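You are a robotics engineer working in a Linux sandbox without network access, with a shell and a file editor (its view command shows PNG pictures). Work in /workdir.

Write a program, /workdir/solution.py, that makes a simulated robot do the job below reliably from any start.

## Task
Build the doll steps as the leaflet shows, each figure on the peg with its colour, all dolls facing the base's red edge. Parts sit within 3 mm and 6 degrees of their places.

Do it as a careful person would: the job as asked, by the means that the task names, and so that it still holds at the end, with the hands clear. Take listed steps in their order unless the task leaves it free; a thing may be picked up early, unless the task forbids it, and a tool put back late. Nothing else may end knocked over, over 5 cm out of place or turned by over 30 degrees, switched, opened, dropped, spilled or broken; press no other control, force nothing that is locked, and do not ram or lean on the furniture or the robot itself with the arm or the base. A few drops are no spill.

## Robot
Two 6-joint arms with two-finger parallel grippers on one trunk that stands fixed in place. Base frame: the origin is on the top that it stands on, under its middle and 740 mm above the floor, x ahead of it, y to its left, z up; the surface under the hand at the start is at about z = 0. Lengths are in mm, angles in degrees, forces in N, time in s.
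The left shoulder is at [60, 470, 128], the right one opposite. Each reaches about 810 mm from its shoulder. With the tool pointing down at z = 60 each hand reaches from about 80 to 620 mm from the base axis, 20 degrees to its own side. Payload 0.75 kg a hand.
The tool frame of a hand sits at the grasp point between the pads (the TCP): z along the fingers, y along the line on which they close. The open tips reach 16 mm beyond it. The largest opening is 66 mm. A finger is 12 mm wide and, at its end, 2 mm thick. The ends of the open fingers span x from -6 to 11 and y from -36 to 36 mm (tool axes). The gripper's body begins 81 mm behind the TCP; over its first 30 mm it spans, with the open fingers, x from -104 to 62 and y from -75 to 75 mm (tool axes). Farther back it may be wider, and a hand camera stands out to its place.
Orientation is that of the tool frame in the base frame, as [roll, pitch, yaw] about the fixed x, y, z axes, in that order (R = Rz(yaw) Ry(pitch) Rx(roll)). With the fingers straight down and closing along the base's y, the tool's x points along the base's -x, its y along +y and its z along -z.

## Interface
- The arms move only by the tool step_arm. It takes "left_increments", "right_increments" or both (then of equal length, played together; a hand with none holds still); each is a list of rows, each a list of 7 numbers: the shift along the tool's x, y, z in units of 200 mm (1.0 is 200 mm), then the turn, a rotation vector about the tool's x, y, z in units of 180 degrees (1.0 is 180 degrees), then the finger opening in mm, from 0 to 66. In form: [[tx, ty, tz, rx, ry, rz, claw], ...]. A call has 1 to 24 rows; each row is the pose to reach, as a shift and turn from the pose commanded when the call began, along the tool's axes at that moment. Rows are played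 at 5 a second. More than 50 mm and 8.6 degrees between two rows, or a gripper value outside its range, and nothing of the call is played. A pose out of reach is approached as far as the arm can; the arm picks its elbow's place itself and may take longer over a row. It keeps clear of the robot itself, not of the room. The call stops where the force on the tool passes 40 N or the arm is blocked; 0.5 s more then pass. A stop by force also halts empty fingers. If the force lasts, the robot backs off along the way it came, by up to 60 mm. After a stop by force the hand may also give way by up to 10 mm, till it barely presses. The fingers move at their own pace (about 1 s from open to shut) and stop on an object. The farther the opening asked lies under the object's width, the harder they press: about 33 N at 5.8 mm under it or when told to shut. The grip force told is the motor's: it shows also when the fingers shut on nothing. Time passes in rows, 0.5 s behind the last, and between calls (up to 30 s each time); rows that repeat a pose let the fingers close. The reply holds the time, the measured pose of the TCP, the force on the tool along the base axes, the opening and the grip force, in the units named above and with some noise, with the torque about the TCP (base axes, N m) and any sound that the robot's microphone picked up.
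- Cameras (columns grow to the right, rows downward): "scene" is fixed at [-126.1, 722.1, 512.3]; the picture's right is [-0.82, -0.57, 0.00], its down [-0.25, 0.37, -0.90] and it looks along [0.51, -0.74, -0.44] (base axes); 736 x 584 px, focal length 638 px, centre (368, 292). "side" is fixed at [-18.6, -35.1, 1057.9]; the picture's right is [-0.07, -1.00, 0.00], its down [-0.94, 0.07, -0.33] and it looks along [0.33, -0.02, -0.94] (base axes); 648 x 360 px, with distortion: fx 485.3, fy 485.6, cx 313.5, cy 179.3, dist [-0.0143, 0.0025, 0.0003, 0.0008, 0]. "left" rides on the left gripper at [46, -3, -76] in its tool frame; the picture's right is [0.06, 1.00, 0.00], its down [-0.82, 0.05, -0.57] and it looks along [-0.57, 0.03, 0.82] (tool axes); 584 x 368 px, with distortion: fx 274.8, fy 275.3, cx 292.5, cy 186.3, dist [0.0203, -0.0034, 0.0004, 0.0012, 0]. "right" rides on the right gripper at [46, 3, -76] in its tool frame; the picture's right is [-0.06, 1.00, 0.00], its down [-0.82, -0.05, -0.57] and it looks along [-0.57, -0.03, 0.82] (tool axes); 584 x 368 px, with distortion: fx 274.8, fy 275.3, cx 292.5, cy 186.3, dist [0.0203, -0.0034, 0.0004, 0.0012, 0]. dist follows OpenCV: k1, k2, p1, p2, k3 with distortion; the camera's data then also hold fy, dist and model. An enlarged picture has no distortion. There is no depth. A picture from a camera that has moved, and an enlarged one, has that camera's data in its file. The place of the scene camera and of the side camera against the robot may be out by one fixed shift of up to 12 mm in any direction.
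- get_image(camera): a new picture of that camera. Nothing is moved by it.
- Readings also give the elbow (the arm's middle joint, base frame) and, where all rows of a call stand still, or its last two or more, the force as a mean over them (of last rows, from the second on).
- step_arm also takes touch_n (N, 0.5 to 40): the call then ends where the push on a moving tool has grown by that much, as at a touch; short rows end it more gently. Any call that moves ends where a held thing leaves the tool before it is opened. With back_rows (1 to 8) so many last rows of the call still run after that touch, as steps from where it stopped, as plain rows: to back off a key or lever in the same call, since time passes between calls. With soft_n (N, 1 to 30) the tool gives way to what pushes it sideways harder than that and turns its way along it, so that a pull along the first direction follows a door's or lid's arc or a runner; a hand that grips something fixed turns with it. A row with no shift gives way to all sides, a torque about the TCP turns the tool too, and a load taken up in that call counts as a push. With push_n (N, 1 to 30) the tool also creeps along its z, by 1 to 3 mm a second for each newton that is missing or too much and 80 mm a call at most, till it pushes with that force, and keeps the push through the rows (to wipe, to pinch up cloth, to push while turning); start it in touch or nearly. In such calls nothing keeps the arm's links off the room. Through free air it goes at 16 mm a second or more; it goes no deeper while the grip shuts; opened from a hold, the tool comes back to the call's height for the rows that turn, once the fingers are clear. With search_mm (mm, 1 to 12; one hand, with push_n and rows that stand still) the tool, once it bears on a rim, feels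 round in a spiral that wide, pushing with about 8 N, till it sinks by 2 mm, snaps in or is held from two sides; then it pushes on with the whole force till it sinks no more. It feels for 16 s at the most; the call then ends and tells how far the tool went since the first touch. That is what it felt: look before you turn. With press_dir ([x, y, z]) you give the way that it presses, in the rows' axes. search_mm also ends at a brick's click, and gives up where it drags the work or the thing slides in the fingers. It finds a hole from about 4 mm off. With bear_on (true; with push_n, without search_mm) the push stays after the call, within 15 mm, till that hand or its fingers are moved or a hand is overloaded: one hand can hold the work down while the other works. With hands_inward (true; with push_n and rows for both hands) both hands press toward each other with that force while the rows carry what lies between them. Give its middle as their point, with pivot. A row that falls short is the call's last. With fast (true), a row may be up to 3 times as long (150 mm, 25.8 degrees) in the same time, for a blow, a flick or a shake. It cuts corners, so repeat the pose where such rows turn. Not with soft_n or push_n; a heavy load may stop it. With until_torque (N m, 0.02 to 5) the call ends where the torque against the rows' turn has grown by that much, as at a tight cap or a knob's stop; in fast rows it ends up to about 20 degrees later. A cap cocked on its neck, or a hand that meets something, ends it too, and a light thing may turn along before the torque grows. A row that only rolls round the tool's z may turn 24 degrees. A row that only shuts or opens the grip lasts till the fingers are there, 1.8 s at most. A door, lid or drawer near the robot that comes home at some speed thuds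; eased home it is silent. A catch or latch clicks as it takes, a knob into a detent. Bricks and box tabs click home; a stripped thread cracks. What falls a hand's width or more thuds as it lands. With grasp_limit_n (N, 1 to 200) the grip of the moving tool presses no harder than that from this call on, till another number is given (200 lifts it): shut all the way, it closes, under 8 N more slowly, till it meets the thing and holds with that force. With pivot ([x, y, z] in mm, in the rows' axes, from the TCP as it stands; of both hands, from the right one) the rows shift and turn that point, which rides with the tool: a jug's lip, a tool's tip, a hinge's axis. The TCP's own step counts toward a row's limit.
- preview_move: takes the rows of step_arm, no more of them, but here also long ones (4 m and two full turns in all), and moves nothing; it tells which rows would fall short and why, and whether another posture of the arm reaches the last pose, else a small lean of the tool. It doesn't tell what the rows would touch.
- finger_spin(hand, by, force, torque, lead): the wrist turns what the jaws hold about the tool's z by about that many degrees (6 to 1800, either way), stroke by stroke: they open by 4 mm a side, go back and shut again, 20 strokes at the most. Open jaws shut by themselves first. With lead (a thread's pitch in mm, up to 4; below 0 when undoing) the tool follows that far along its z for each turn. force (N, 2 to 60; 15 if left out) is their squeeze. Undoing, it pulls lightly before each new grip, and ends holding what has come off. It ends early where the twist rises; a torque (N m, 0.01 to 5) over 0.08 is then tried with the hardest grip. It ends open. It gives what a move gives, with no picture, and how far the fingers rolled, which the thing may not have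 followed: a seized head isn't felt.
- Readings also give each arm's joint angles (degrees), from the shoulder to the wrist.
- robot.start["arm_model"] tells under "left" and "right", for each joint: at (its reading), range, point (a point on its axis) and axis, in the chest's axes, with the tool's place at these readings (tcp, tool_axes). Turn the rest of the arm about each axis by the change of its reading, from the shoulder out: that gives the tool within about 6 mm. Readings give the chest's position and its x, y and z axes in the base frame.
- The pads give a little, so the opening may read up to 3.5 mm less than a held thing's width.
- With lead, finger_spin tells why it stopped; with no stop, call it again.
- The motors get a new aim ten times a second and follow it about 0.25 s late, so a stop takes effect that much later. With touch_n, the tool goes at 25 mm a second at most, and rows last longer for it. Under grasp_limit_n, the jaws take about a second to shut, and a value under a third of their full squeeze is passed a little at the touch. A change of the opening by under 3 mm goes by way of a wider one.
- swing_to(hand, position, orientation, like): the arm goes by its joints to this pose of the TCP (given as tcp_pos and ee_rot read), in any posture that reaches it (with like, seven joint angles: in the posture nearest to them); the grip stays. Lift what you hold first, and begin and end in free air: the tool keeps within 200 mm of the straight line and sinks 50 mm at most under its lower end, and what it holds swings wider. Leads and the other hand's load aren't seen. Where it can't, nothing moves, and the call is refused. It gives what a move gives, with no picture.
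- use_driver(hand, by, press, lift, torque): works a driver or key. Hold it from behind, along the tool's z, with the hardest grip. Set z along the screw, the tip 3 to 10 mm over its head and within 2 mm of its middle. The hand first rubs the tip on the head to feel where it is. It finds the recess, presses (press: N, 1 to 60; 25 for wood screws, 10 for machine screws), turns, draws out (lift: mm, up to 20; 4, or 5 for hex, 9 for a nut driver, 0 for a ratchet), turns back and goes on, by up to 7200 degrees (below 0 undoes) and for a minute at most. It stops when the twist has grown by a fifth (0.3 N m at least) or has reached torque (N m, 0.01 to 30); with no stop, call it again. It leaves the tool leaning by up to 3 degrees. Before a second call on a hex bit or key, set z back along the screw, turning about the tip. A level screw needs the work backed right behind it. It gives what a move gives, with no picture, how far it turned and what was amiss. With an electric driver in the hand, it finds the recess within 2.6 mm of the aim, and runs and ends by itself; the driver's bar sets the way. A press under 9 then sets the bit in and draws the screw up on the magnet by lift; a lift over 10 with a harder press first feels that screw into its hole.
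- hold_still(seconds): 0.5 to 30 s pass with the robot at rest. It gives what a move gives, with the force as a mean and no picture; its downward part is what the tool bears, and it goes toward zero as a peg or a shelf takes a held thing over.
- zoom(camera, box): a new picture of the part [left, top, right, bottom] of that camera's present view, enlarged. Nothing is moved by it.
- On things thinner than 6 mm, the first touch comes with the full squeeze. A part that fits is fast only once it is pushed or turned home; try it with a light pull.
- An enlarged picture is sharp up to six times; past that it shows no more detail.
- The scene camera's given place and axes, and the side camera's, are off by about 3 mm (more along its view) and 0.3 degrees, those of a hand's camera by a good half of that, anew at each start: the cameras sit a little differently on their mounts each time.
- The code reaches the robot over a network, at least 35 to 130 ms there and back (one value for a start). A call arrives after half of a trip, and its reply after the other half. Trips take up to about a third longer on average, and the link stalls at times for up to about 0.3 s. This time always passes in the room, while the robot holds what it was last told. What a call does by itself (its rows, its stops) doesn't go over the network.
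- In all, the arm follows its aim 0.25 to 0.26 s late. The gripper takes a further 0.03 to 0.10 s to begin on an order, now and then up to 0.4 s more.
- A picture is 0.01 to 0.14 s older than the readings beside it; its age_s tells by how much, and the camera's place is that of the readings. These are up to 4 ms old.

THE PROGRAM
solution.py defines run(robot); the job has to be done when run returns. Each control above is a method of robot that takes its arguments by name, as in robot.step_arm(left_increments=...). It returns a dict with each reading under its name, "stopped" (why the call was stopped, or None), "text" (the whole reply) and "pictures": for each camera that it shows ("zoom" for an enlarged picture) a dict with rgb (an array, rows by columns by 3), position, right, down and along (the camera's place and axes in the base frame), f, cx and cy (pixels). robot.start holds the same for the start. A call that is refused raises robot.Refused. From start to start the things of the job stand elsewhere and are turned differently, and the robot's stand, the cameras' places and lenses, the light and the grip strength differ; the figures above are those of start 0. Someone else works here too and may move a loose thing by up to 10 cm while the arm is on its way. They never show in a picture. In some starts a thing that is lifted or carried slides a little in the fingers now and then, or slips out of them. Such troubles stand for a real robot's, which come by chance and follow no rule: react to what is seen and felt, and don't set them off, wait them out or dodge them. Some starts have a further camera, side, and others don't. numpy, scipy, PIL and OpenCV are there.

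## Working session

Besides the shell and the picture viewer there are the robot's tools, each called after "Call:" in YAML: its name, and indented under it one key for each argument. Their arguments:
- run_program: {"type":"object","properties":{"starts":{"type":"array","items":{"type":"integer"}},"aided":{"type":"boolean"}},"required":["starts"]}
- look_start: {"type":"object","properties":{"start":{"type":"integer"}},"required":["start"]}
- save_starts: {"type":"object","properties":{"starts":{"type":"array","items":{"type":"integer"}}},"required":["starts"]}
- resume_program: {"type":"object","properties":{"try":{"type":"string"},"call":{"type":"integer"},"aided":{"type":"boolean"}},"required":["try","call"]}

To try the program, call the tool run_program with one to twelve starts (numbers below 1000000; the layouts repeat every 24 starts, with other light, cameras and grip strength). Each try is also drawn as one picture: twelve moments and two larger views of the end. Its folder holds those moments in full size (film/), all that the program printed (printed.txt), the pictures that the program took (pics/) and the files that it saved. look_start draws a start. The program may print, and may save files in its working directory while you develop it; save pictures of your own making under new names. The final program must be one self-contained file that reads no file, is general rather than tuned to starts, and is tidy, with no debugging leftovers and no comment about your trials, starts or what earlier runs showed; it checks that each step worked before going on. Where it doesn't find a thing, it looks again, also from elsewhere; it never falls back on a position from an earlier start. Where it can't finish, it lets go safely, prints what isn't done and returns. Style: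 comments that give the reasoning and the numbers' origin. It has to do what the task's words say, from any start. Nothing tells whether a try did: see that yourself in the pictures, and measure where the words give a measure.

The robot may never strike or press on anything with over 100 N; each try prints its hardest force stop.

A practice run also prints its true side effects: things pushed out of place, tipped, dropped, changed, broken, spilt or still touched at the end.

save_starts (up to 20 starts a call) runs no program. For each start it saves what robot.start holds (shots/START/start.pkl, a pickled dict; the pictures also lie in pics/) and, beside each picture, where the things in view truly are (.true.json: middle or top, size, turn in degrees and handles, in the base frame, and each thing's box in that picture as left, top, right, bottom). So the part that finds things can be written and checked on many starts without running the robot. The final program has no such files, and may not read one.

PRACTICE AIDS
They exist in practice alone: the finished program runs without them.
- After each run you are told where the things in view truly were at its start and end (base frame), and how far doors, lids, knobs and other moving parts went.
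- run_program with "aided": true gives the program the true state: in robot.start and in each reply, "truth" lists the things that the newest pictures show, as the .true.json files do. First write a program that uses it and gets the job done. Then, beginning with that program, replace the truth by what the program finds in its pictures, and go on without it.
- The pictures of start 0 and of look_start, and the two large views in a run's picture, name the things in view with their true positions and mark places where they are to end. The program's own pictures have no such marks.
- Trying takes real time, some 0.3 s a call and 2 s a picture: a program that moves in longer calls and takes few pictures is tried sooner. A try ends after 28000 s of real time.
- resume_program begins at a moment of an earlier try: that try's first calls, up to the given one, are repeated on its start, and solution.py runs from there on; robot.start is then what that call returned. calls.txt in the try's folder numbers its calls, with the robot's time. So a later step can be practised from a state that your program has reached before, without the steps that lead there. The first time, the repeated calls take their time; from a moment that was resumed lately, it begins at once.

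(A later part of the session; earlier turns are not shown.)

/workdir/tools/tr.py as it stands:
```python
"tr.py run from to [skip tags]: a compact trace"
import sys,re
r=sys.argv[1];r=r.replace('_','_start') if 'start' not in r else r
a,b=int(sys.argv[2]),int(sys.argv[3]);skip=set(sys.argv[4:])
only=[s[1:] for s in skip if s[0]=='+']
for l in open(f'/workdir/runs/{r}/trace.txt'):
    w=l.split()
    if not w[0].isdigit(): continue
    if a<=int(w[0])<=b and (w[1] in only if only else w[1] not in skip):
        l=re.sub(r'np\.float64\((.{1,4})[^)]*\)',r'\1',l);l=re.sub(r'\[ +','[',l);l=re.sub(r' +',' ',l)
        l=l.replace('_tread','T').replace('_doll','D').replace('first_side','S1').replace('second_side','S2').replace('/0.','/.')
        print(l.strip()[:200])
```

```bash
cd /workdir; cat src/l_job.py
```

```text
from k_plan import *


class Job(Planner):
    """The leaflet's steps, each checked, and what to do when one fails."""

    def __init__(self, robot):
        super().__init__(robot)
        self.robot, self.pending = robot, set()
        # For each part in the leaflet's order: what carries it, and its place on that.
        self.places = {side: (self.base, shift(x, 0, GROOVE_FLOOR)) for side, x in zip(self.sides, (-SIDE_X, SIDE_X))}
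        for tread, y, top in zip(self.treads, STEP_YS, STEP_TOPS):
            self.places[tread] = (self.base, shift(0, y, top))
        self.places[self.arch] = (self.treads[-1], shift(0, ARCH_Y, TREAD_TOP))
        for tread in self.treads[::-1]:
            for paint, x in reversed(TREADS[tread.name][1].items()):
                self.places[self.figures[paint]] = (tread, shift(x, PEG_Y, TREAD_TOP))

    def seat(self, part):
        carrier, place = self.places[part]
        # A tread goes by the pegs of the two sides, which have some play in their grooves.
        return (between(*(s.T for s in self.sides), 0.5) if part.kind == "tread" else carrier.T) @ place

    def check(self, part):
        """Notes and tells whether the part, as last measured, is home: to 3 mm and 3.5 degrees."""
        off = inv(self.seat(part)) @ part.T
        marks = JOINTS[part.kind].marks
        turned = part.kind != "pot" and abs(yaw_of(off)) + max(part.yaw_doubt - 2 * DEG, 0) > 3.5 * DEG
        TRACE("check", part.name, six(off) / spread(1, 1), part.yaw_doubt / DEG)
        part.seated = np.linalg.norm(apply(off, marks) - marks, axis=1).max() < 3 and off[2, 2] > 0.997 and not turned
        if part.seated:
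            part.put(part.T, self.places[part][0])
        return part.seated

    def mount(self, arm, seat, carrier):
        """Puts the held part into a joint, lets go, and measures where it has come to rest."""
        part = arm.held
        self.insert(arm, seat)
        self.release(arm, carrier)
        part.put(seat() @ flat(0, 0, 0, yaw_of(inv(seat()) @ part.T) * part.figure), carrier)
        self.confirm([self.eyes.snap(a) for a in self.arms], part, part.doubt(part.T, 2, 0 if part.figure else 2))
        if part.kind == "doll":
            part.yaw_doubt += 2 * DEG
            self.read_face(arm, part)

    def rack(self, part):
        return self.tray.T @ shift(*RACKS[part.name])

    def can_put(self, arm, T):
        return self.fits(arm, arm.held, T @ arm.grasp.T, arm.grasp.opening) > 0.3

    def put_aside(self, arm):
        """Takes the held part to its rack or a stopover, as the hand really holds it, or else back."""
        part = arm.held
        for T in [*(sum(self.stopovers(part), []) if part.figure else [self.rack(part)]), part.taken_from]:
            if T is part.taken_from or self.can_put(arm, T):
                try:
                    TRACE("aside", part.name, T[:3, 3], yaw_of(T) / DEG, T[2, 2])
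                    # The sides' and the arch's racks are as tight as their joints.
                    if T is not part.taken_from and part.kind in ("side", "arch"):
                        return self.mount(arm, partial(self.rack, part), self.tray)
                    return self.set_down(arm, T)
                except NoWay:
                    if arm.held is None:
                        raise
        raise NoWay(f"there is no place to put the {part.name} down")

    def hand_over(self, giver):
        """Passes a large part to the other hand in mid-air, which is how a fallen one is righted."""
        part, taker = giver.held, self.other(giver)
        for grasp in self.takeovers(giver, self.seat(part)):
            T = self.meeting(giver, grasp)
            TRACE("meeting", part.name, giver.name, six(grasp.T) / spread(1, 1), None if T is None else six(T) / spread(1, 1))
            if T is not None:
                with suppress(NoWay):
                    self.make_room(giver, T)
                    self.travel(giver, T)
                    self.pick(taker, part, grasp)
                    self.release(giver, taker.hand)
                if taker.held:
                    return taker
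        raise NoWay(f"the {part.name} can't be handed over")

    def take(self, part, seat):
        """Picks the part up by the best plan that the arm can travel to; tells which arm has it."""
        near = self.neighbours(part, 85)
        # If figures hem the part in, they are moved first; if they are stuck too, they may be brushed.
        for ignore in ((), near):
            failed = []
            for arm, grasp in self.plans(part, seat, ignore):
                # Six grasps are tried at the most, and none that is much like one that failed.
                T = part.T @ flat(0, 0, 0, grasp.spin) @ grasp.T
                if any(max(gap(T, other)) < 10 for other in failed):
                    continue
                part.spin(grasp.spin)
                TRACE("take", part.name, arm.name, six(grasp.T) / spread(1, 1), grasp.cost)
                try:
                    part.taken_from = part.T
                    self.pick(arm, part, grasp, LIFT)
                    self.lift(arm)
                    return arm
                except NoWay:
                    TRACE("noway", __import__("sys").exc_info()[1])
                    if arm.held:
                        return arm
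                    part.spin(-grasp.spin)
                    failed.append(T)
                if len(failed) == 6:
                    break
            for figure in near:
                if not ignore and figure not in self.pending and self.options(part, [figure]):
                    self.persist(figure, self.move_aside)
                    return None
        raise NoWay(f"no hand reaches the {part.name}")

    def examine(self, part):
        """Before a figure is taken, its pose has to be known well enough to choose the grasp."""
        if part.figure and not part.upright:
            self.seek(part)
        if part.figure and (part.yaw_doubt > 12 * DEG or not part.upright):
            self.inspect(part)

    def move_aside(self, figure):
        self.examine(figure)
        arm = self.take(figure, None)
        if arm:
            self.put_aside(arm)
        return arm is not None

    def clear(self, figure):
        """Tells whether the figure is out of the way; if not, it is carried toward the right arm."""
        if not self.in_the_way(figure.middle[None])[0]:
            return True
        self.move_aside(figure)
        return False

    def clear_figures(self):
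        """The nearest first, as they may bar the way to the others; then those that could not be had."""
        figures = sorted(self.figures.values(), key=lambda f: np.linalg.norm(f.middle - self.right.shoulder))
        for figure in [f for f in figures if not self.persist(f, self.clear)]:
            if figure in self.things and self.options(figure):
                self.persist(figure, self.clear)

    def rake(self, side, figure):
        """Takes a side out of its groove, pushes the figure along with it, and puts it back."""
        arm = self.assemble(side) and self.take(side, self.seat(side))
        if not arm:
            return False
        with suppress(NoWay):
            start, push = self.sweep(arm, figure)
            TRACE("sweep", figure.name, figure.middle, start[:3, 3], yaw_of(start) / DEG, push)
            self.travel(arm, shift(0, 0, 70) @ start @ inv(side.local))
            self.confirm([self.eyes.snap(arm)], side)
            hold, T = side.local, start @ inv(side.local)
            self.line(arm, shift(0, 0, 66) @ T, within=1.5)
            # Had it caught on the foot's housing by now, the side would have turned in the fingers.
            self.line(arm, shift(0, 0, 45) @ T, step=5)
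            self.confirm([self.eyes.snap(arm)], side)
            TRACE("turned", gap(hold, side.local))
            if gap(hold, side.local)[1] < 4:
                self.line(arm, T, shift(*push) @ T, step=5)
                figure.put(shift(*push) @ figure.T, self.tray)
                T = shift(*0.9 * push) @ T
                self.line(arm, T, step=8)
            self.line(arm, shift(0, 0, 70) @ T, step=8)
        self.mount(arm, partial(self.seat, side), self.base)
        return self.check(side)

    def rake_figures(self):
        """The robot keeps its hand off its own foot, so a figure that is still there is pushed out with a side."""
        for figure in list(self.figures.values()) * 3:
            if figure in self.things and self.by_the_foot(figure.middle):
                for other in self.neighbours(figure, 160):
                    self.persist(other, self.move_aside)
                self.persist(self.sides[1], partial(self.rake, figure=figure), patience=1)
                self.persist(self.sides[1], self.assemble)
                figure.astray = True
                self.persist(figure, self.clear)

    def set_base(self, base):
        """One stroke of sliding the base over the felt, if it is not at its site yet."""
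        def level():
            return flat(*base.T[:2, 3], TRAY_TOP, yaw_of(base.T))

        self.inspect(base)
        TRACE("base", base.T[:3, 3], yaw_of(base.T) / DEG)
        base.seated = np.all(np.less(gap(base.T, self.site()), (10, 6)))
        if base.seated:
            return True
        arm, grasp, path = self.base_stroke()
        TRACE("stroke", arm.name, len(path), len(self.base_path()), six(grasp.T) / spread(1, 1))
        self.park(self.other(arm))
        self.pick(arm, base, grasp)
        for k in range(1, len(path), 4):
            self.line(arm, *(T @ inv(base.local) for T in path[k:k + 4]), step=20)
            self.confirm([self.eyes.snap(arm)], base)
        # The wrist and the pads give under the felt's drag, so the hand aims past the end by what is missing.
        goal = path[-1] @ inv(base.local)
        for _ in range(2):
            goal = path[-1] @ inv(level()) @ goal
            TRACE("short", gap(level(), path[-1]))
            if np.all(np.less(gap(level(), path[-1]), (5, 2.5))) or self.reach(arm, [goal], 15, [base]) < 0:
                break
            self.line(arm, goal, step=10)
            self.confirm([self.eyes.snap(arm)], base)
        self.release(arm, self.tray)
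        base.put(level(), self.tray)
        return False

    def assemble(self, part):
        """One carry of a part toward its place, if it is not there yet."""
        self.examine(part)
        if self.check(part):
            return True
        arm = self.take(part, self.seat(part))
        if arm is None:
            return False
        if part.kind == "pot":
            part.spin(np.arctan2(*-inv(part.local)[:2, 1][::-1]))
        for _ in range(0 if part.figure else 3):
            # An upright part that this hand can't seat is better taken anew from its rack than handed over.
            rackable = part.upright and self.can_put(arm, self.rack(part))
            if not (rackable or self.can_seat(arm, part, arm.grasp, self.seat(part))):
                arm = self.hand_over(arm)
        if part.yaw_doubt < 4 * DEG and self.can_seat(arm, part, arm.grasp, self.seat(part)):
            self.mount(arm, partial(self.seat, part), self.places[part][0])
            return self.check(part)
        self.put_aside(arm)
        return False

    def let_go(self, arm):
        """Frees a hand after a mishap. What it still holds is put aside, or else lowered where it is."""
        part = arm.held
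        if part and abs(arm.width - arm.held_width) < 5 and part is not self.base:
            with suppress(NoWay):
                self.line(arm, shift(0, 0, 20) @ arm.hand.T, step=6)
            try:
                return self.put_aside(arm)
            except Trouble as trouble:
                print(f"While putting it aside: {trouble}.")
        if arm.held:
            self.things.remove(part)
            R = rot_z(yaw_of(part.T)) if part.upright else part.T[:3, :3]
            rest = pose(R, self.ground().rest(part.shape, R[None], part.middle[None, :2])[0])
            self.things.append(part)
            if abs(arm.width - arm.held_width) < 5 and rest[2, 3] < part.T[2, 3]:
                with suppress(Trouble):
                    self.line(arm, rest @ arm.grasp.T, step=5)
            part.put(rest, self.tray)
            arm.held = None
        arm.play([arm.aim], max(arm.grip, arm.width + 12))
        if self.room_for(arm.balls(arm.q, arm.width)).min() < 25:
            with suppress(NoWay):
                self.line(arm, arm.hand.T @ shift(0, 0, -20), arm.hand.T @ BACK, step=10)

    def recover(self, part):
        """Looks for a part after a mishap, first where it should be."""
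        if part in self.things:
            with suppress(Trouble):
                return self.inspect(part)
        self.seek(part)
        self.inspect(part)

    def persist(self, part, step, patience=6):
        """Repeats step(part) till it reports success, with a fresh look after each of so many mishaps."""
        self.pending.add(part)
        mishaps, blocked, done = 0, 0, False
        for _ in range(14):
            try:
                if part.astray or part not in self.things:
                    self.recover(part)
                part.astray = False
                done = step(part)
            except Trouble as trouble:
                print(f"Trying again, as {trouble}.")
                TRACE("TROUBLE", part.name, trouble)
                reply = self.robot.hold_still(seconds=1)
                for arm in sorted(self.arms, key=lambda a: a.held is not None):
                    arm.take(reply)
                    with suppress(Trouble):
                        self.let_go(arm)
                # What was twice out of reach or out of sight will be so a third time.
                blocked += isinstance(trouble, NoWay) or part not in self.things
                part.astray, mishaps = True, mishaps + 1
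            if done or mishaps == patience or blocked == 2:
                break
        self.pending.remove(part)
        return done

    def review(self, part):
        self.inspect(part)
        return self.check(part) or self.assemble(part)

    def review_steps(self):
        """Measures the treads and the arch once more, from afar and with room for them to have moved."""
        parts, front = [p for p in (*self.treads, self.arch) if p.seated], yaw_of(self.base.T) + np.pi / 2
        points = np.vstack([p.corners(-3) for p in parts])
        arm, _ = self.look(points, (300, 360), lambda heading: abs(wrap(heading - front)), self.places)
        result = self.measure([self.eyes.snap(arm)], {p: p.doubt(p.T, 2, 1.5) for p in parts})
        for part in parts:
            part.seated = self.check(part) and (result.seen[part] < 20 or result.support[part] > 0.3)
        # A tread can't be taken off again under all that it carries, but the arch can.
        if not self.arch.seated:
            self.arch.astray = True
            self.persist(self.arch, self.assemble)

    def build(self):
        for arm in self.arms:
            arm.sync()
        self.take_stock()
        self.clear_figures()
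        if not (self.persist(self.base, self.set_base) and all(self.persist(s, self.assemble) for s in self.sides)):
            return
        # With the sides out of their rack, the figures that stood behind them can be reached.
        self.clear_figures()
        self.rake_figures()
        for part in self.places:
            # Figures stand each for itself; all else carries what follows.
            if not self.persist(part, self.assemble) and part.kind in ("side", "tread"):
                return
        # A later move may have brushed something, or a figure may have fallen on it.
        for figure in self.figures.values():
            self.persist(figure, self.review)
        self.review_steps()


def run(robot):
    job = Job(robot)
    TRACE("job", job)
    try:
        job.build()
    except Trouble as trouble:
        print(f"Giving up, as {trouble}.")
    for arm in job.arms:
        with suppress(Trouble):
            if arm.held:
                job.let_go(arm)
            job.park(arm)
    missing = [part.name for part in job.places if not part.seated]
    print("Not in place: " + ", ".join(missing) + "." if missing else "The doll steps are built.")
```

```bash
cd /workdir/tools; python3 tr.py 025_92 0 6000 +sweep +turned +TROUBLE +noway +take +aside | cut -c1-220 | head -90
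```

```text
374 TROUBLE red doll no hand reaches the red doll
383 TROUBLE red doll no hand reaches the red doll
393 take black doll right [0. 0. 50. 20.25 153.82 -4.49] 1.75
424 aside black doll [385. -520. 0.] -98.75 1.00
456 take orange doll right [0. 0. 50. 40.27 150.31 -8.93] 2.00
485 aside orange doll [265. -220. 18.] -39.35 1.00
517 take white doll right [0. 0. 50. -113.44 113.44 25.15] 0.00
542 aside white doll [130. -145. 0.] -12.15 1.00
623 TROUBLE base the fingers missed the base
778 take first side right [0. 15. 55. -115.23 115.23 22.4 ] 0.00
907 take second side right [0. 15. 55. -115.23 115.23 22.4 ] 0.00
1048 TROUBLE red doll no hand reaches the red doll
1060 TROUBLE red doll no hand reaches the red doll
1068 take pot right [0. 0. 23. -113.44 113.44 25.15] 0.00
1090 aside pot [220. -145. 18.] -26.21 1.00
1118 take purple doll right [0. 0. 50. -96.66 125.97 21.43] 0.25
1138 aside purple doll [355. -220. 18.] -49.72 1.00
1168 take green doll right [0. 0. 50. -113.44 113.44 25.15] 0.00
1200 aside green doll [460. -475. 0.] -90.72 1.00
1227 take second side right [0. 15. 55. -115.23 115.23 22.4 ] 0.00
1249 sweep red doll [137.62 -420.47 50.5 ] [171.16 -346.78 23. ] -42.46 [81.15 -74.26 0. ]
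1263 turned (6.69, 9.64)
1320 TROUBLE red doll no hand reaches the red doll
1329 TROUBLE red doll no hand reaches the red doll
1332 take second side right [0. 15. 55. -115.23 115.23 22.4 ] 0.00
1360 sweep red doll [139.46 -423.95 50.5 ] [218.38 -428.55 23. ] -74.90 [-20.83 77.24 0. ]
1373 turned (8.09, 10.3)
1450 TROUBLE red doll no hand reaches the red doll
1460 TROUBLE red doll no hand reaches the red doll
1465 take second side right [0. 15. 55. -115.23 115.23 22.4 ] 0.00
1492 sweep red doll [139.53 -423.98 50.5 ] [218.44 -428.63 23. ] -74.94 [-20.78 77.25 0. ]
1506 turned (2.72, 3.30)
1630 TROUBLE red doll no hand reaches the red doll
1643 TROUBLE red doll no hand reaches the red doll
1649 take green tread left [0. 0. 13.8 -1.72 159.73 9.77] 0.70
1741 take yellow tread left [0. 0. 11. 0. 160. 0.] 0.00
1837 take red tread left [0. 0. 11. 0. 160. 0.] 0.00
1914 take arch left [0. 0. 94. 0. 158. 0.] 0.00
2004 take black doll right [0. 0. 50. -113.44 113.44 25.15] 0.00
2097 take pot right [0. 0. 23. -113.44 113.44 25.15] 0.00
2231 TROUBLE red doll no hand reaches the red doll
2243 TROUBLE red doll no hand reaches the red doll
2255 take orange doll right [0. 0. 50. -113.44 113.44 25.15] 0.00
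2343 take green doll right [0. 0. 50. -113.44 113.44 25.15] 0.00
2442 take purple doll right [0. 0. 50. -113.44 113.44 25.15] 0.00
2524 take white doll right [0. 0. 50. -113.44 113.44 25.15] 0.00
2601 take pink doll right [0. 0. 50. -113.44 113.44 25.15] 0.00
2697 take blue doll right [0. 0. 50. -113.44 113.44 25.15] 0.00
2800 take yellow doll right [-0. -9. 31. -69.28 -69.28 -69.28] 2.45
2831 aside yellow doll [236.03 -160.5 35.67] -65.64 -0.16
2867 take yellow doll right [-0. -7.95 35.23 -89.35 89.35 53.68] 0.00
2890 aside yellow doll [370. -355. 18.] -69.65 1.00
2925 take yellow doll right [0. 0. 50. -113.44 113.44 25.15] 0.00
3067 TROUBLE red doll no hand reaches the red doll
```

```bash
cd /workdir/tools; cat rk3.py; cat ly1.py; python3 ins.py 025
```

```text
from dry2 import *
n=int(sys.argv[1])
class D(Dry):
    def sweep(s,arm,figure):
        side,middle=arm.held,figure.middle
        out=(middle-arm.shoulder)*[1,1,0];level=Ground([s.room,s.tray]).under(middle[:2])
        print('level',level,'tray',s.tray.T[:3,3],yaw_of(s.tray.T)/DEG,[(f.name[:3],f.middle[:2].round()) for f in s.figures.values()])
        for turn,length in product((-90,-75,60,75,90),(140,110,80,50)):
            way=rot_z(turn*DEG)@unit(out)
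            track=[(*(middle+t*way)[:2],16+(level>17)*level,15) for t in range(20,length+30,10)]
            room=s.room_for(np.array(track),[s.room,figure,side]).min()
            behind=middle-way*(np.max((middle-apply(figure.T,figure.shape.points))@way)+10)
            o=[]
            for past,end in product((8,6,4,2),(-1,1)):
                start=flat(*behind[:2],TRAY_TOP+5,np.arctan2(way[1],way[0])+np.pi*(end*turn<0))@shift(0,end*past,0)@shift(0,-end*81,0)
                poses=[shift(0,0,70)@start,*(shift(*t*length*way)@start for t in np.linspace(0,1,8))]
                edges=np.vstack([apply(T,side.shape.points[::5]) for T in poses])
                o.append((past,end,round(s.reach(arm,[T@inv(side.local) for T in poses],arm.width,[side,figure])),round(s.room_for(np.c_[edges,np.zeros(len(edges))],[side,figure]).min())))
            print(turn,length,round(room),o)
        sys.exit()
j=D(Rb(n));j.n=n;j.build()
from dry2 import *
def world(run,n,start):
    (_,V,T,held),=kept(run,{n})
    j=Dry(Rb(start));j.tray.local=T['tray'];j.things=[j.tray]
    for p in [j.base,*j.racked,*j.figures.values()]:
        if p.name in T: p.put(T[p.name],j.tray);j.things.append(p)
    l=Body('leaflet',leaflet_shape(),np.eye(4),j.tray);l.put(T['leaflet'],j.tray);j.things.append(l);j.leaflet=l
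    return j
if __name__=='__main__':
  for n in (71,73,77):
    j=world('018_start10',n,10);d=j.figures[ORANGE]
    print(d.T[:3,3],d.T[:3,2],'leaflet',apply(j.leaflet.T,[(215,0,0),(215,0,100)]))
    spin = np.arctan2(-d.T[2, 0], d.T[2, 1]) + np.pi
    for h,w in((6,30),(9,30),(14,28),(31,21),(50,19)):
        res=[]
        for aside,tilt,roll,short,extra in product((0,-15,15,-30,30),(52,44,62,90,115,130,140),(0,np.pi),(6,9,12),(20,13,8)):
            T=d.T@flat(0,0,0,spin+aside*DEG)@down((0,0,h),90,tilt)@flat(0,0,-short,roll)
            for a in j.arms:
                if T[2,2]<-.5: res.append((round(j.fits(a,d,T,w+extra),1),a.name,aside,tilt,round(roll),short,extra))
        res.sort(reverse=True);print(h,[tuple(map(lambda x:x if isinstance(x,str) else float(x),r)) for r in res[:3]])
side 25 blocked 1
1 [-1.05 -0.93 -0.44 -0.39 -0.29 -0.21 -0.21 -0.14 -0.13 -0.07 -0.05 -0.03  0.01  0.06  0.08  0.15  0.27  0.37  0.47  0.56  0.68  0.89  0.96  1.14]
0 [0.01]
   025_start83 752 first side [-0.3   2.27  6.17  2.23  0.19  0.22] [ 0.72  5.14  6.37  2.62 -1.06  0.17]
tread 31 blocked 1
   025_start91 970 green tread [ 0.19 -1.21 10.11  0.08  0.28 -0.2 ] [ 0.88 -1.14  5.98  0.78 -4.28 -0.38]
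arch 11 blocked 1
   025_start76 1360 arch [ 0.35 -0.82  4.06 -0.17  0.01 -0.19] [ 0.2  -0.91  3.95 -0.12 -1.82 -0.34]
doll 96 blocked 0
pot 10 blocked 0

first side 10 in: med [ 0.11  0.54 -0.01  0.05 -0.18 -0.16] sd [0.32 0.13 0.21 0.18 0.24 0.1 ]  entered [ 0.01  1.67  6.21  1.84 -0.11 -0.08] [0.5  1.7  1.65 0.3  0.35 0.06]
second side 14 in: med [ 0.31  0.67 -0.04 -0.03 -0.12 -0.17] sd [0.36 0.83 0.12 0.1  0.21 0.16]  entered [ 0.17  1.52  6.94  1.81 -0.3   0.03] [0.3  0.64 0.67 0.27 0.22 0.18]
green tread 10 in: med [ 0.04  0.31  0.52  0.03 -0.89  0.07] sd [0.39 0.13 0.23 0.23 0.67 0.07]  entered [-0.6   0.2   7.38  0.17  0.47  0.01] [0.4  0.43 0.94 0.42 0.43 0.07]
yellow tread 10 in: med [-0.49  0.09  0.37 -0.12 -0.7   0.09] sd [0.16 0.5  0.21 0.13 0.1  0.09]  entered [-0.18  0.1   7.36  0.04  0.48 -0.01] [0.46 0.45 0.61 0.24 0.2  0.04]
red tread 10 in: med [ 0.08 -0.05  0.43 -0.1  -0.62 -0.01] sd [0.36 0.55 0.31 0.13 0.1  0.04]  entered [ 0.41 -0.31  7.64  0.24  0.34  0.03] [0.39 0.47 2.34 0.21 0.31 0.16]
arch 10 in: med [ 0.2  -0.01  0.03 -0.08 -0.08 -0.1 ] sd [0.15 0.39 0.12 0.14 0.07 0.07]  entered [ 0.46 -0.36  2.36  0.06  0.54 -0.07] [0.75 0.7  1.61 0.29 0.1  0.1 ]
doll 96 in: med [-0.04  0.32  0.3  -0.04  0.04 -0.04] sd [0.23 0.3  0.12 0.27 0.2  0.17]  entered [ 0.11  0.17  4.76 -0.24 -0.1   0.01] [0.42 0.76 1.67 0.53 0.3  0.23]
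pot 10 in: med [ 0.17 -0.07 -0.32  0.08 -0.07  0.07] sd [0.23 0.18 0.15 0.19 0.16 0.13]  entered [ 0.12  0.52  3.25 -0.11 -0.1  -0.01] [0.16 0.63 1.89 0.38 0.2  0.23]
```

```bash
cd /workdir/tools; python3 tr.py 025_92 1240 1640 | grep -v SHORT | cut -c1-200 | head -170; cat show.py
```

```text
1240 fit #122 r 0.82 tray:83/.92 S2:167/.86 arch:11/.00 base:48/.88
1240 settle 0 [-0.38 -0.27] -1.30
1240 at grasp [0.8 0.19 1.11 0.17 -0.2 -0.17]
1243 width 7.90
1247 line right [-0.58 -0.15 -2.01] [-0.01 0.26 -0.13 0.13 0.32 -0.22] [1.2 0.9 -4.2]
1248 fit #123 r 0.85 tray:68/.87 S2:83/.88 base:33/1.00
1249 sweep red doll [137.62 -420.47 50.5 ] [171.16 -346.78 23. ] -42.46 [81.15 -74.26 0. ]
1256 fit #124 r 0.75 tray:105/.78 S2:82/.79
1258 line right [-0.66 -0.47 -1.45] [-0.12 -0.17 0.34 0.19 -0.18 -0.25] [0.2 0. 1.5]
1258 settle 0 [-0.67 -0.47] -1.40
1261 line right [1.74 2.37 3.95] [-0.13 -0.25 -0.41 0.25 -0.35 -0.28] [2.7 1.8 6.5]
1262 fit #125 r 0.63 tray:90/.78 S2:96/.55
1263 fit #126 r 0.78 tray:91/.79 S2:76/.87
1263 turned (6.69, 9.64)
1267 line right [0.01 -0.45 0.16] [-0.02 -0.35 0.17 -0.08 -0.14 -0.1 ] [-0.2 0. -3.9]
1272 face left -15 [62, 170]
1277 fit #127 rl 0.87 tray:338/.83 S2:209/.89 base:297/.93
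1277 err second side [0.94 2.59 33.61 1.84 -0.23 -0.1 ]
1279 line right [0.07 -0.54 -2.09] [-0.09 0.2 0.01 0.2 0.1 -0.2 ] [-0.3 1.1 1.3]
1282 fit #128 rl 0.89 tray:244/.91 S2:244/.90 base:267/.90
1282 err second side [0.01 1.12 16.62 1.78 0.11 0.2 ]
1282 settle 0 [-0.55 -1.33 -1.01 -1.01] -0.90
1284 settle 1 [0.9 -0.91 0.84 -0.9 ] -3.70
1285 settle 2 [-1.04 -0.07 -1.11 -0.02] -2.10
1286 settle 3 [0.36 1.36 0.28 1.41] 1.90
1288 settle 4 [0.39 0.03 0.32 0.08] 0.30
1290 fit #129 rl 0.89 tray:252/.90 S2:247/.87 base:269/.91
1290 err second side [0.11 2.92 17.68 2.58 -0.27 -0.03]
1290 settle 0 [-0.2 -0.03 -0.1 -0.06] 0.20
1294 entered [-0.42 1.55 6.94 1.59 0.01 0.02] [-1.4 -0.9 1. ]
1300 line right [0.44 -0.3 0.32] [-0.12 -0.07 0.13 0.4 -0.19 -0.25] [-3.6 -4.8 0.9]
1303 fit #130 rl 0.89 tray:232/.91 S2:229/.91 base:126/.88
1303 err second side [0.61 1.16 -0.19 0.02 -0.07 -0.32]
1308 line right [-0.23 0.22 -0.75] [-0.03 0.16 -0.16 0.2 0.27 -0.12] [4. 4.1 -0.2]
1310 fit #131 lr 0.83 tray:266/.80 S2:245/.91 base:134/.81
1310 check second side [0.65 0.5 -0.2 0.13 -0.54 -0.31] 0.00
1310 check second side [0.65 0.5 -0.2 0.13 -0.54 -0.31] 0.00
1311 face right 30 [0, 180]
1318 fit #132 r 0.73 tray:274/.80 S2:14/.79 base:29/.79 redD:34/.35
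1319 fit #133 r 0.38 tray:60/.43 redD:123/.38
1320 facing red doll -1.94 8.29 0.07
1320 TROUBLE red doll no hand reaches the red doll
1324 face right 30 [0, 180]
1327 fit #134 r 0.76 tray:276/.80 S2:14/.79 base:26/.77 redD:28/.57
1328 fit #135 r 0.41 tray:60/.53 redD:124/.39
1328 facing red doll -1.81 8.69 0.07
1329 TROUBLE red doll no hand reaches the red doll
1332 check second side [0.74 0.48 -0.2 0.13 -0.39 -0.3 ] 0.00
1332 take second side right [0. 15. 55. -115.23 115.23 22.4 ] 0.00
1343 fit #136 r 0.87 tray:83/.95 S2:87/.80 base:72/.96
1346 line right [-0.08 -0.12 -0.65] [0.01 0.11 -0.11 -0.04 0.18 -0.11] [-3.1 -4.4 0. ]
1346 settle 0 [-0.06 -0.1 ] -0.70
1347 line right [-0.01 -0.15 -0.52] [0. 0.11 -0.13 -0.06 0.2 -0.08] [-3.9 -4.1 0.4]
1349 fit #137 r 0.78 tray:86/.92 S2:142/.78 arch:12/.00 base:27/.96
1349 settle 0 [-0.24 -0.87] -0.70
1349 at grasp [1.05 -0.22 0.33 0.2 0.04 -0.18]
1354 width 7.90
1357 line right [0.22 -0.56 -2.21] [0.01 0.02 0.39 -0.2 -0.44 0.14] [0.2 0.8 -3. ]
1358 fit #138 r 0.85 tray:68/.88 S2:68/.84 base:49/.98
1360 sweep red doll [139.46 -423.95 50.5 ] [218.38 -428.55 23. ] -74.90 [-20.83 77.24 0. ]
1368 fit #139 r 0.81 S2:70/.93
1369 line right [-0.59 -0.87 -0.33] [-0.59 -0.2 0.13 0.37 0.07 -0.94] [-0.4 0.1 1.4]
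1369 settle 0 [-0.53 -0.86] -0.30
1372 line right [2.13 0.31 3.15] [-0.03 -0.25 -0.33 -0.05 -0.22 -0.09] [2.3 0.3 5.7]
1373 fit #140 r 0.54 S2:92/.60
1373 fit #141 r 0.83 S2:80/.94
1373 turned (8.09, 10.3)
1376 line right [-0.15 -0.06 0.25] [0.34 -0.28 0.12 -0.35 -0.12 0.81] [0.2 0.1 -3.5]
1383 face left -15 [62, 170]
1384 detour left 11 4
1397 fit #142 rl 0.88 tray:326/.84 S2:205/.88 base:283/.95
1397 err second side [-0.34 3.28 34.34 2.03 -0.12 0.27]
1399 line right [-0.31 -0.35 -1. ] [0.07 -0. 0.19 -0.3 -0.18 0.09] [0. 0.3 1. ]
1402 fit #143 rl 0.89 tray:243/.93 S2:253/.89 base:275/.89
1402 err second side [-0.33 0.46 17.03 1.89 -0.32 0.14]
1402 settle 0 [-1.54 -2.03 -1.84 -1.78] -0.50
1404 settle 1 [0.38 1.1 0.45 1.01] -0.90
1405 settle 2 [0. -0.89 0.44 -1.13] -0.90
1407 settle 3 [0.59 0.21 1.26 -0.17] 1.20
1408 settle 4 [-1.11 0.28 -1.16 0.33] -0.20
1410 settle 5 [0.17 0.53 0.35 0.44] 1.40
1412 fit #144 rl 0.91 tray:260/.92 S2:225/.94 base:289/.92
1412 err second side [0.77 3.68 19.2 2.8 -0.26 -0.17]
1412 settle 0 [0.54 0.35 0.96 0.11] 1.70
1413 settle 1 [1.03 -0.63 0.85 -0.52] -1.90
1415 settle 2 [-2.24 0.21 -2.67 0.51] -1.80
1416 settle 3 [-0.64 0.89 -0.35 0.74] -0.10
1418 settle 4 [1.85 0.95 1.77 0.97] 0.80
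1419 settle 5 [-1.18 -0.74 -0.99 -0.84] -3.20
1420 settle 6 [-0.2 -0.4 -0.26 -0.35] 0.40
1423 fit #145 rl 0.89 tray:255/.93 S2:243/.88 base:275/.91
1423 err second side [0.07 2.77 17.86 2.7 -0.32 0.15]
1423 settle 0 [-0.12 -0.33 -0.49 -0.1 ] 0.40
1426 entered [0.33 1.93 7.12 1.8 -0.29 0.25] [-0.6 -0.4 -0.8]
1431 line right [0.38 -0.35 0.34] [-0.08 -0.11 0.19 0.23 -0.27 -0.18] [-4.7 -5.8 1.1]
1434 fit #146 rl 0.87 tray:233/.91 S2:220/.89 base:126/.80
1434 err second side [0.23 0.12 -0.02 -0.01 -0.16 -0.17]
1439 line right [-0.54 -0.03 -0.28] [0.02 -0.08 0.22 0.13 -0.21 0.05] [5.1 4.4 -0.7]
1441 fit #147 lr 0.85 tray:259/.83 S2:255/.93 base:134/.78
1441 check second side [0.17 -0.02 -0.07 0.08 -0.39 -0.24] 0.00
1441 check second side [0.17 -0.02 -0.07 0.08 -0.39 -0.24] 0.00
1441 face right 30 [0, 180]
1441 detour right 22 3
1448 fit #148 r 0.74 tray:270/.80 S2:13/.69 base:25/.76 redD:31/.52
1450 fit #149 r 0.42 tray:62/.52 redD:123/.40
1450 facing red doll -1.36 8.78 0.08
1450 TROUBLE red doll no hand reaches the red doll
1455 face right 30 [0, 180]
1458 fit #150 r 0.75 tray:276/.79 S2:13/.85 base:26/.77 redD:30/.57
1460 fit #151 r 0.41 tray:60/.48 redD:123/.41
1460 facing red doll -1.40 8.65 0.07
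1460 TROUBLE red doll no hand reaches the red doll
1465 check second side [0.25 -0.03 -0.07 0.08 -0.26 -0.23] 0.00
1465 take second side right [0. 15. 55. -115.23 115.23 22.4 ] 0.00
1476 fit #152 r 0.85 tray:83/.93 S2:85/.82 base:49/.92
1478 line right [-0.11 -0.31 -0.47] [0.12 -0.03 0.12 -0.45 -0.09 0.22] [-3.9 -3.5 -0.3]
1478 settle 0 [-0.1 -0.3] -0.50
1479 line right [-0.35 -0.47 -1.22] [0.13 -0.04 0.29 -0.47 -0.26 0.27] [-4. -3.6 -0.6]
1480 fit #153 r 0.79 tray:84/.88 S2:136/.87 arch:17/.00 base:19/1.00
1480 settle 0 [-0.34 -0.73] -1.60
1481 settle 1 [1.31 1.52] 0.40
1482 settle 2 [0.48 -0.65] -1.30
1482 at grasp [0.86 -0.72 1.04 0.32 0.05 -0.37]
1486 width 8.30
1490 line right [-0. 0.05 -0.73] [0.01 0.23 -0.32 -0.06 0.39 -0.19] [-0.1 0. -4.3]
1491 fit #154 r 0.87 tray:69/.87 S2:86/.92 base:47/.98
1492 sweep red doll [139.53 -423.98 50.5 ] [218.44 -428.63 23. ] -74.94 [-20.78 77.25 0. ]
1500 fit #155 r 0.76 S2:90/.84
1502 line right [-0.27 -0.19 -0.72] [0.29 -0.09 0.18 -0.34 -0.13 0.45] [0.3 -1. 2.3]
1502 settle 0 [-0.28 -0.2 ] -0.70
1505 line right [1.82 0.01 2.36] [-0.06 0.07 -0.4 -0.09 -0.02 0.23] [3.5 0.6 4.1]
1506 fit #156 r 0.68 S2:82/.77
1506 turned (2.72, 3.30)
1524 line right [3.76 0.86 3.85] [-0.58 -0.19 -0.53 -0.24 -0.05 0.02] [-1.3 -2.8 3.4]
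1528 line right [1.38 4.45 3.76] [0.66 -0.27 -0.42 -0.27 -0.35 3.06] [2.4 6. 3.6]
1534 line right [-0.13 -0.72 -0.19] [-0.08 -0.04 0.04 -0.02 0.12 -0.13] [-0.4 -0.1 -3.8]
1540 face left -15 [62, 170]
1541 detour left 11 3
1555 fit #157 rl 0.70 tray:329/.84 S2:188/.21 base:276/.88
1557 fit #158 rl 0.88 tray:345/.86 S2:124/.96 base:268/.90
1557 err second side [1.38 -11.66 47.38 -12.1 0.31 -0.1 ]
1565 line right [-0.13 -0.4 -2.48] [-0.05 0.21 0.1 0.27 -0.05 -0.3 ] [0.1 -0.1 1. ]
1567 fit #159 rl 0.92 tray:250/.93 S2:180/.98 base:272/.91
1567 err second side [-0.75 0.58 15.24 1.51 0.64 0.79]
1567 settle 0 [-0.7 -1.73 -2.57 -0.59] -2.30
1569 settle 1 [0.44 -0.63 0.75 -0.84] -4.30
1570 settle 2 [-1.12 -0.62 -1.3 -0.5 ] -1.80
1571 settle 3 [0.25 0.68 0.44 0.54] 0.40
1573 settle 4 [-0.25 -0.48 -0. -0.63] -1.10
1574 settle 5 [-0.24 -0.08 0.1 -0.3 ] -0.40
1577 fit #160 rl 0.89 tray:260/.91 S2:210/.90 base:286/.90
1577 err second side [-0.14 3.02 17.23 2.92 -0.1 -0.04]
1577 settle 0 [-0.29 0.28 -0.2 0.2 ] -0.30
1579 entered [-0.05 1.76 5.82 1.82 -0.13 0. ] [-1.1 -1.2 0.6]
1586 line right [0.37 0.18 0.61] [-0.07 -0.02 -0.02 0.47 -0.04 -0.13] [-5.3 -5.1 1.7]
1589 fit #161 rl 0.85 tray:233/.90 S2:203/.93 base:167/.74
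1589 err second side [0.05 0.1 0.25 -0.27 0.01 -0.18]
1595 line right [0.02 0. -0.92] [-0.02 0.08 0.07 0.18 -0.12 -0.05] [3.7 3.8 -1.8]
1597 fit #162 lr 0.84 tray:261/.82 S2:224/.93 base:154/.82
1597 check second side [0.31 -0.1 -0.17 0.01 -0.29 -0.12] 0.00
1597 check second side [0.31 -0.1 -0.17 0.01 -0.29 -0.12] 0.00
1598 face right 60 [0, 140]
1606 fit #163 r 0.64 tray:212/.65 base:122/.93 redD:48/.00
1606 fit #164 r 0.65 tray:213/.65 base:122/.93 redD:48/.00
1607 fit #165 r 0.67 tray:211/.68 base:122/.93 redD:44/.00
1607 face right 45 [0, 230]
1612 fit #166 r 0.79 tray:321/.78 S2:19/.89 base:85/.89
1612 face right -165 [0, 230]
1612 detour right 22 3
1623 fit #167 r 0.00
"show.py cols scale run:n,n,n ..."
import sys;sys.path.insert(0,'/workdir/tools')
from util import *
ims=[];lab=[];sc=float(sys.argv[2])
for a in sys.argv[3:]:
    r,ns=a.split(':');r=r.replace('_','_start') if 'start' not in r else r
    for n in ns.split(','):
        I=cv2.imread(f'/workdir/runs/{r}/fits/{int(n):04d}.jpg')
        for k in range(0,len(I),372): ims.append(cv2.resize(I[k:k+372],None,fx=sc,fy=sc,interpolation=cv2.INTER_AREA));lab.append(r.replace('start','')+' #'+n)
sheet(ims,int(sys.argv[1]),labels=lab)
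```

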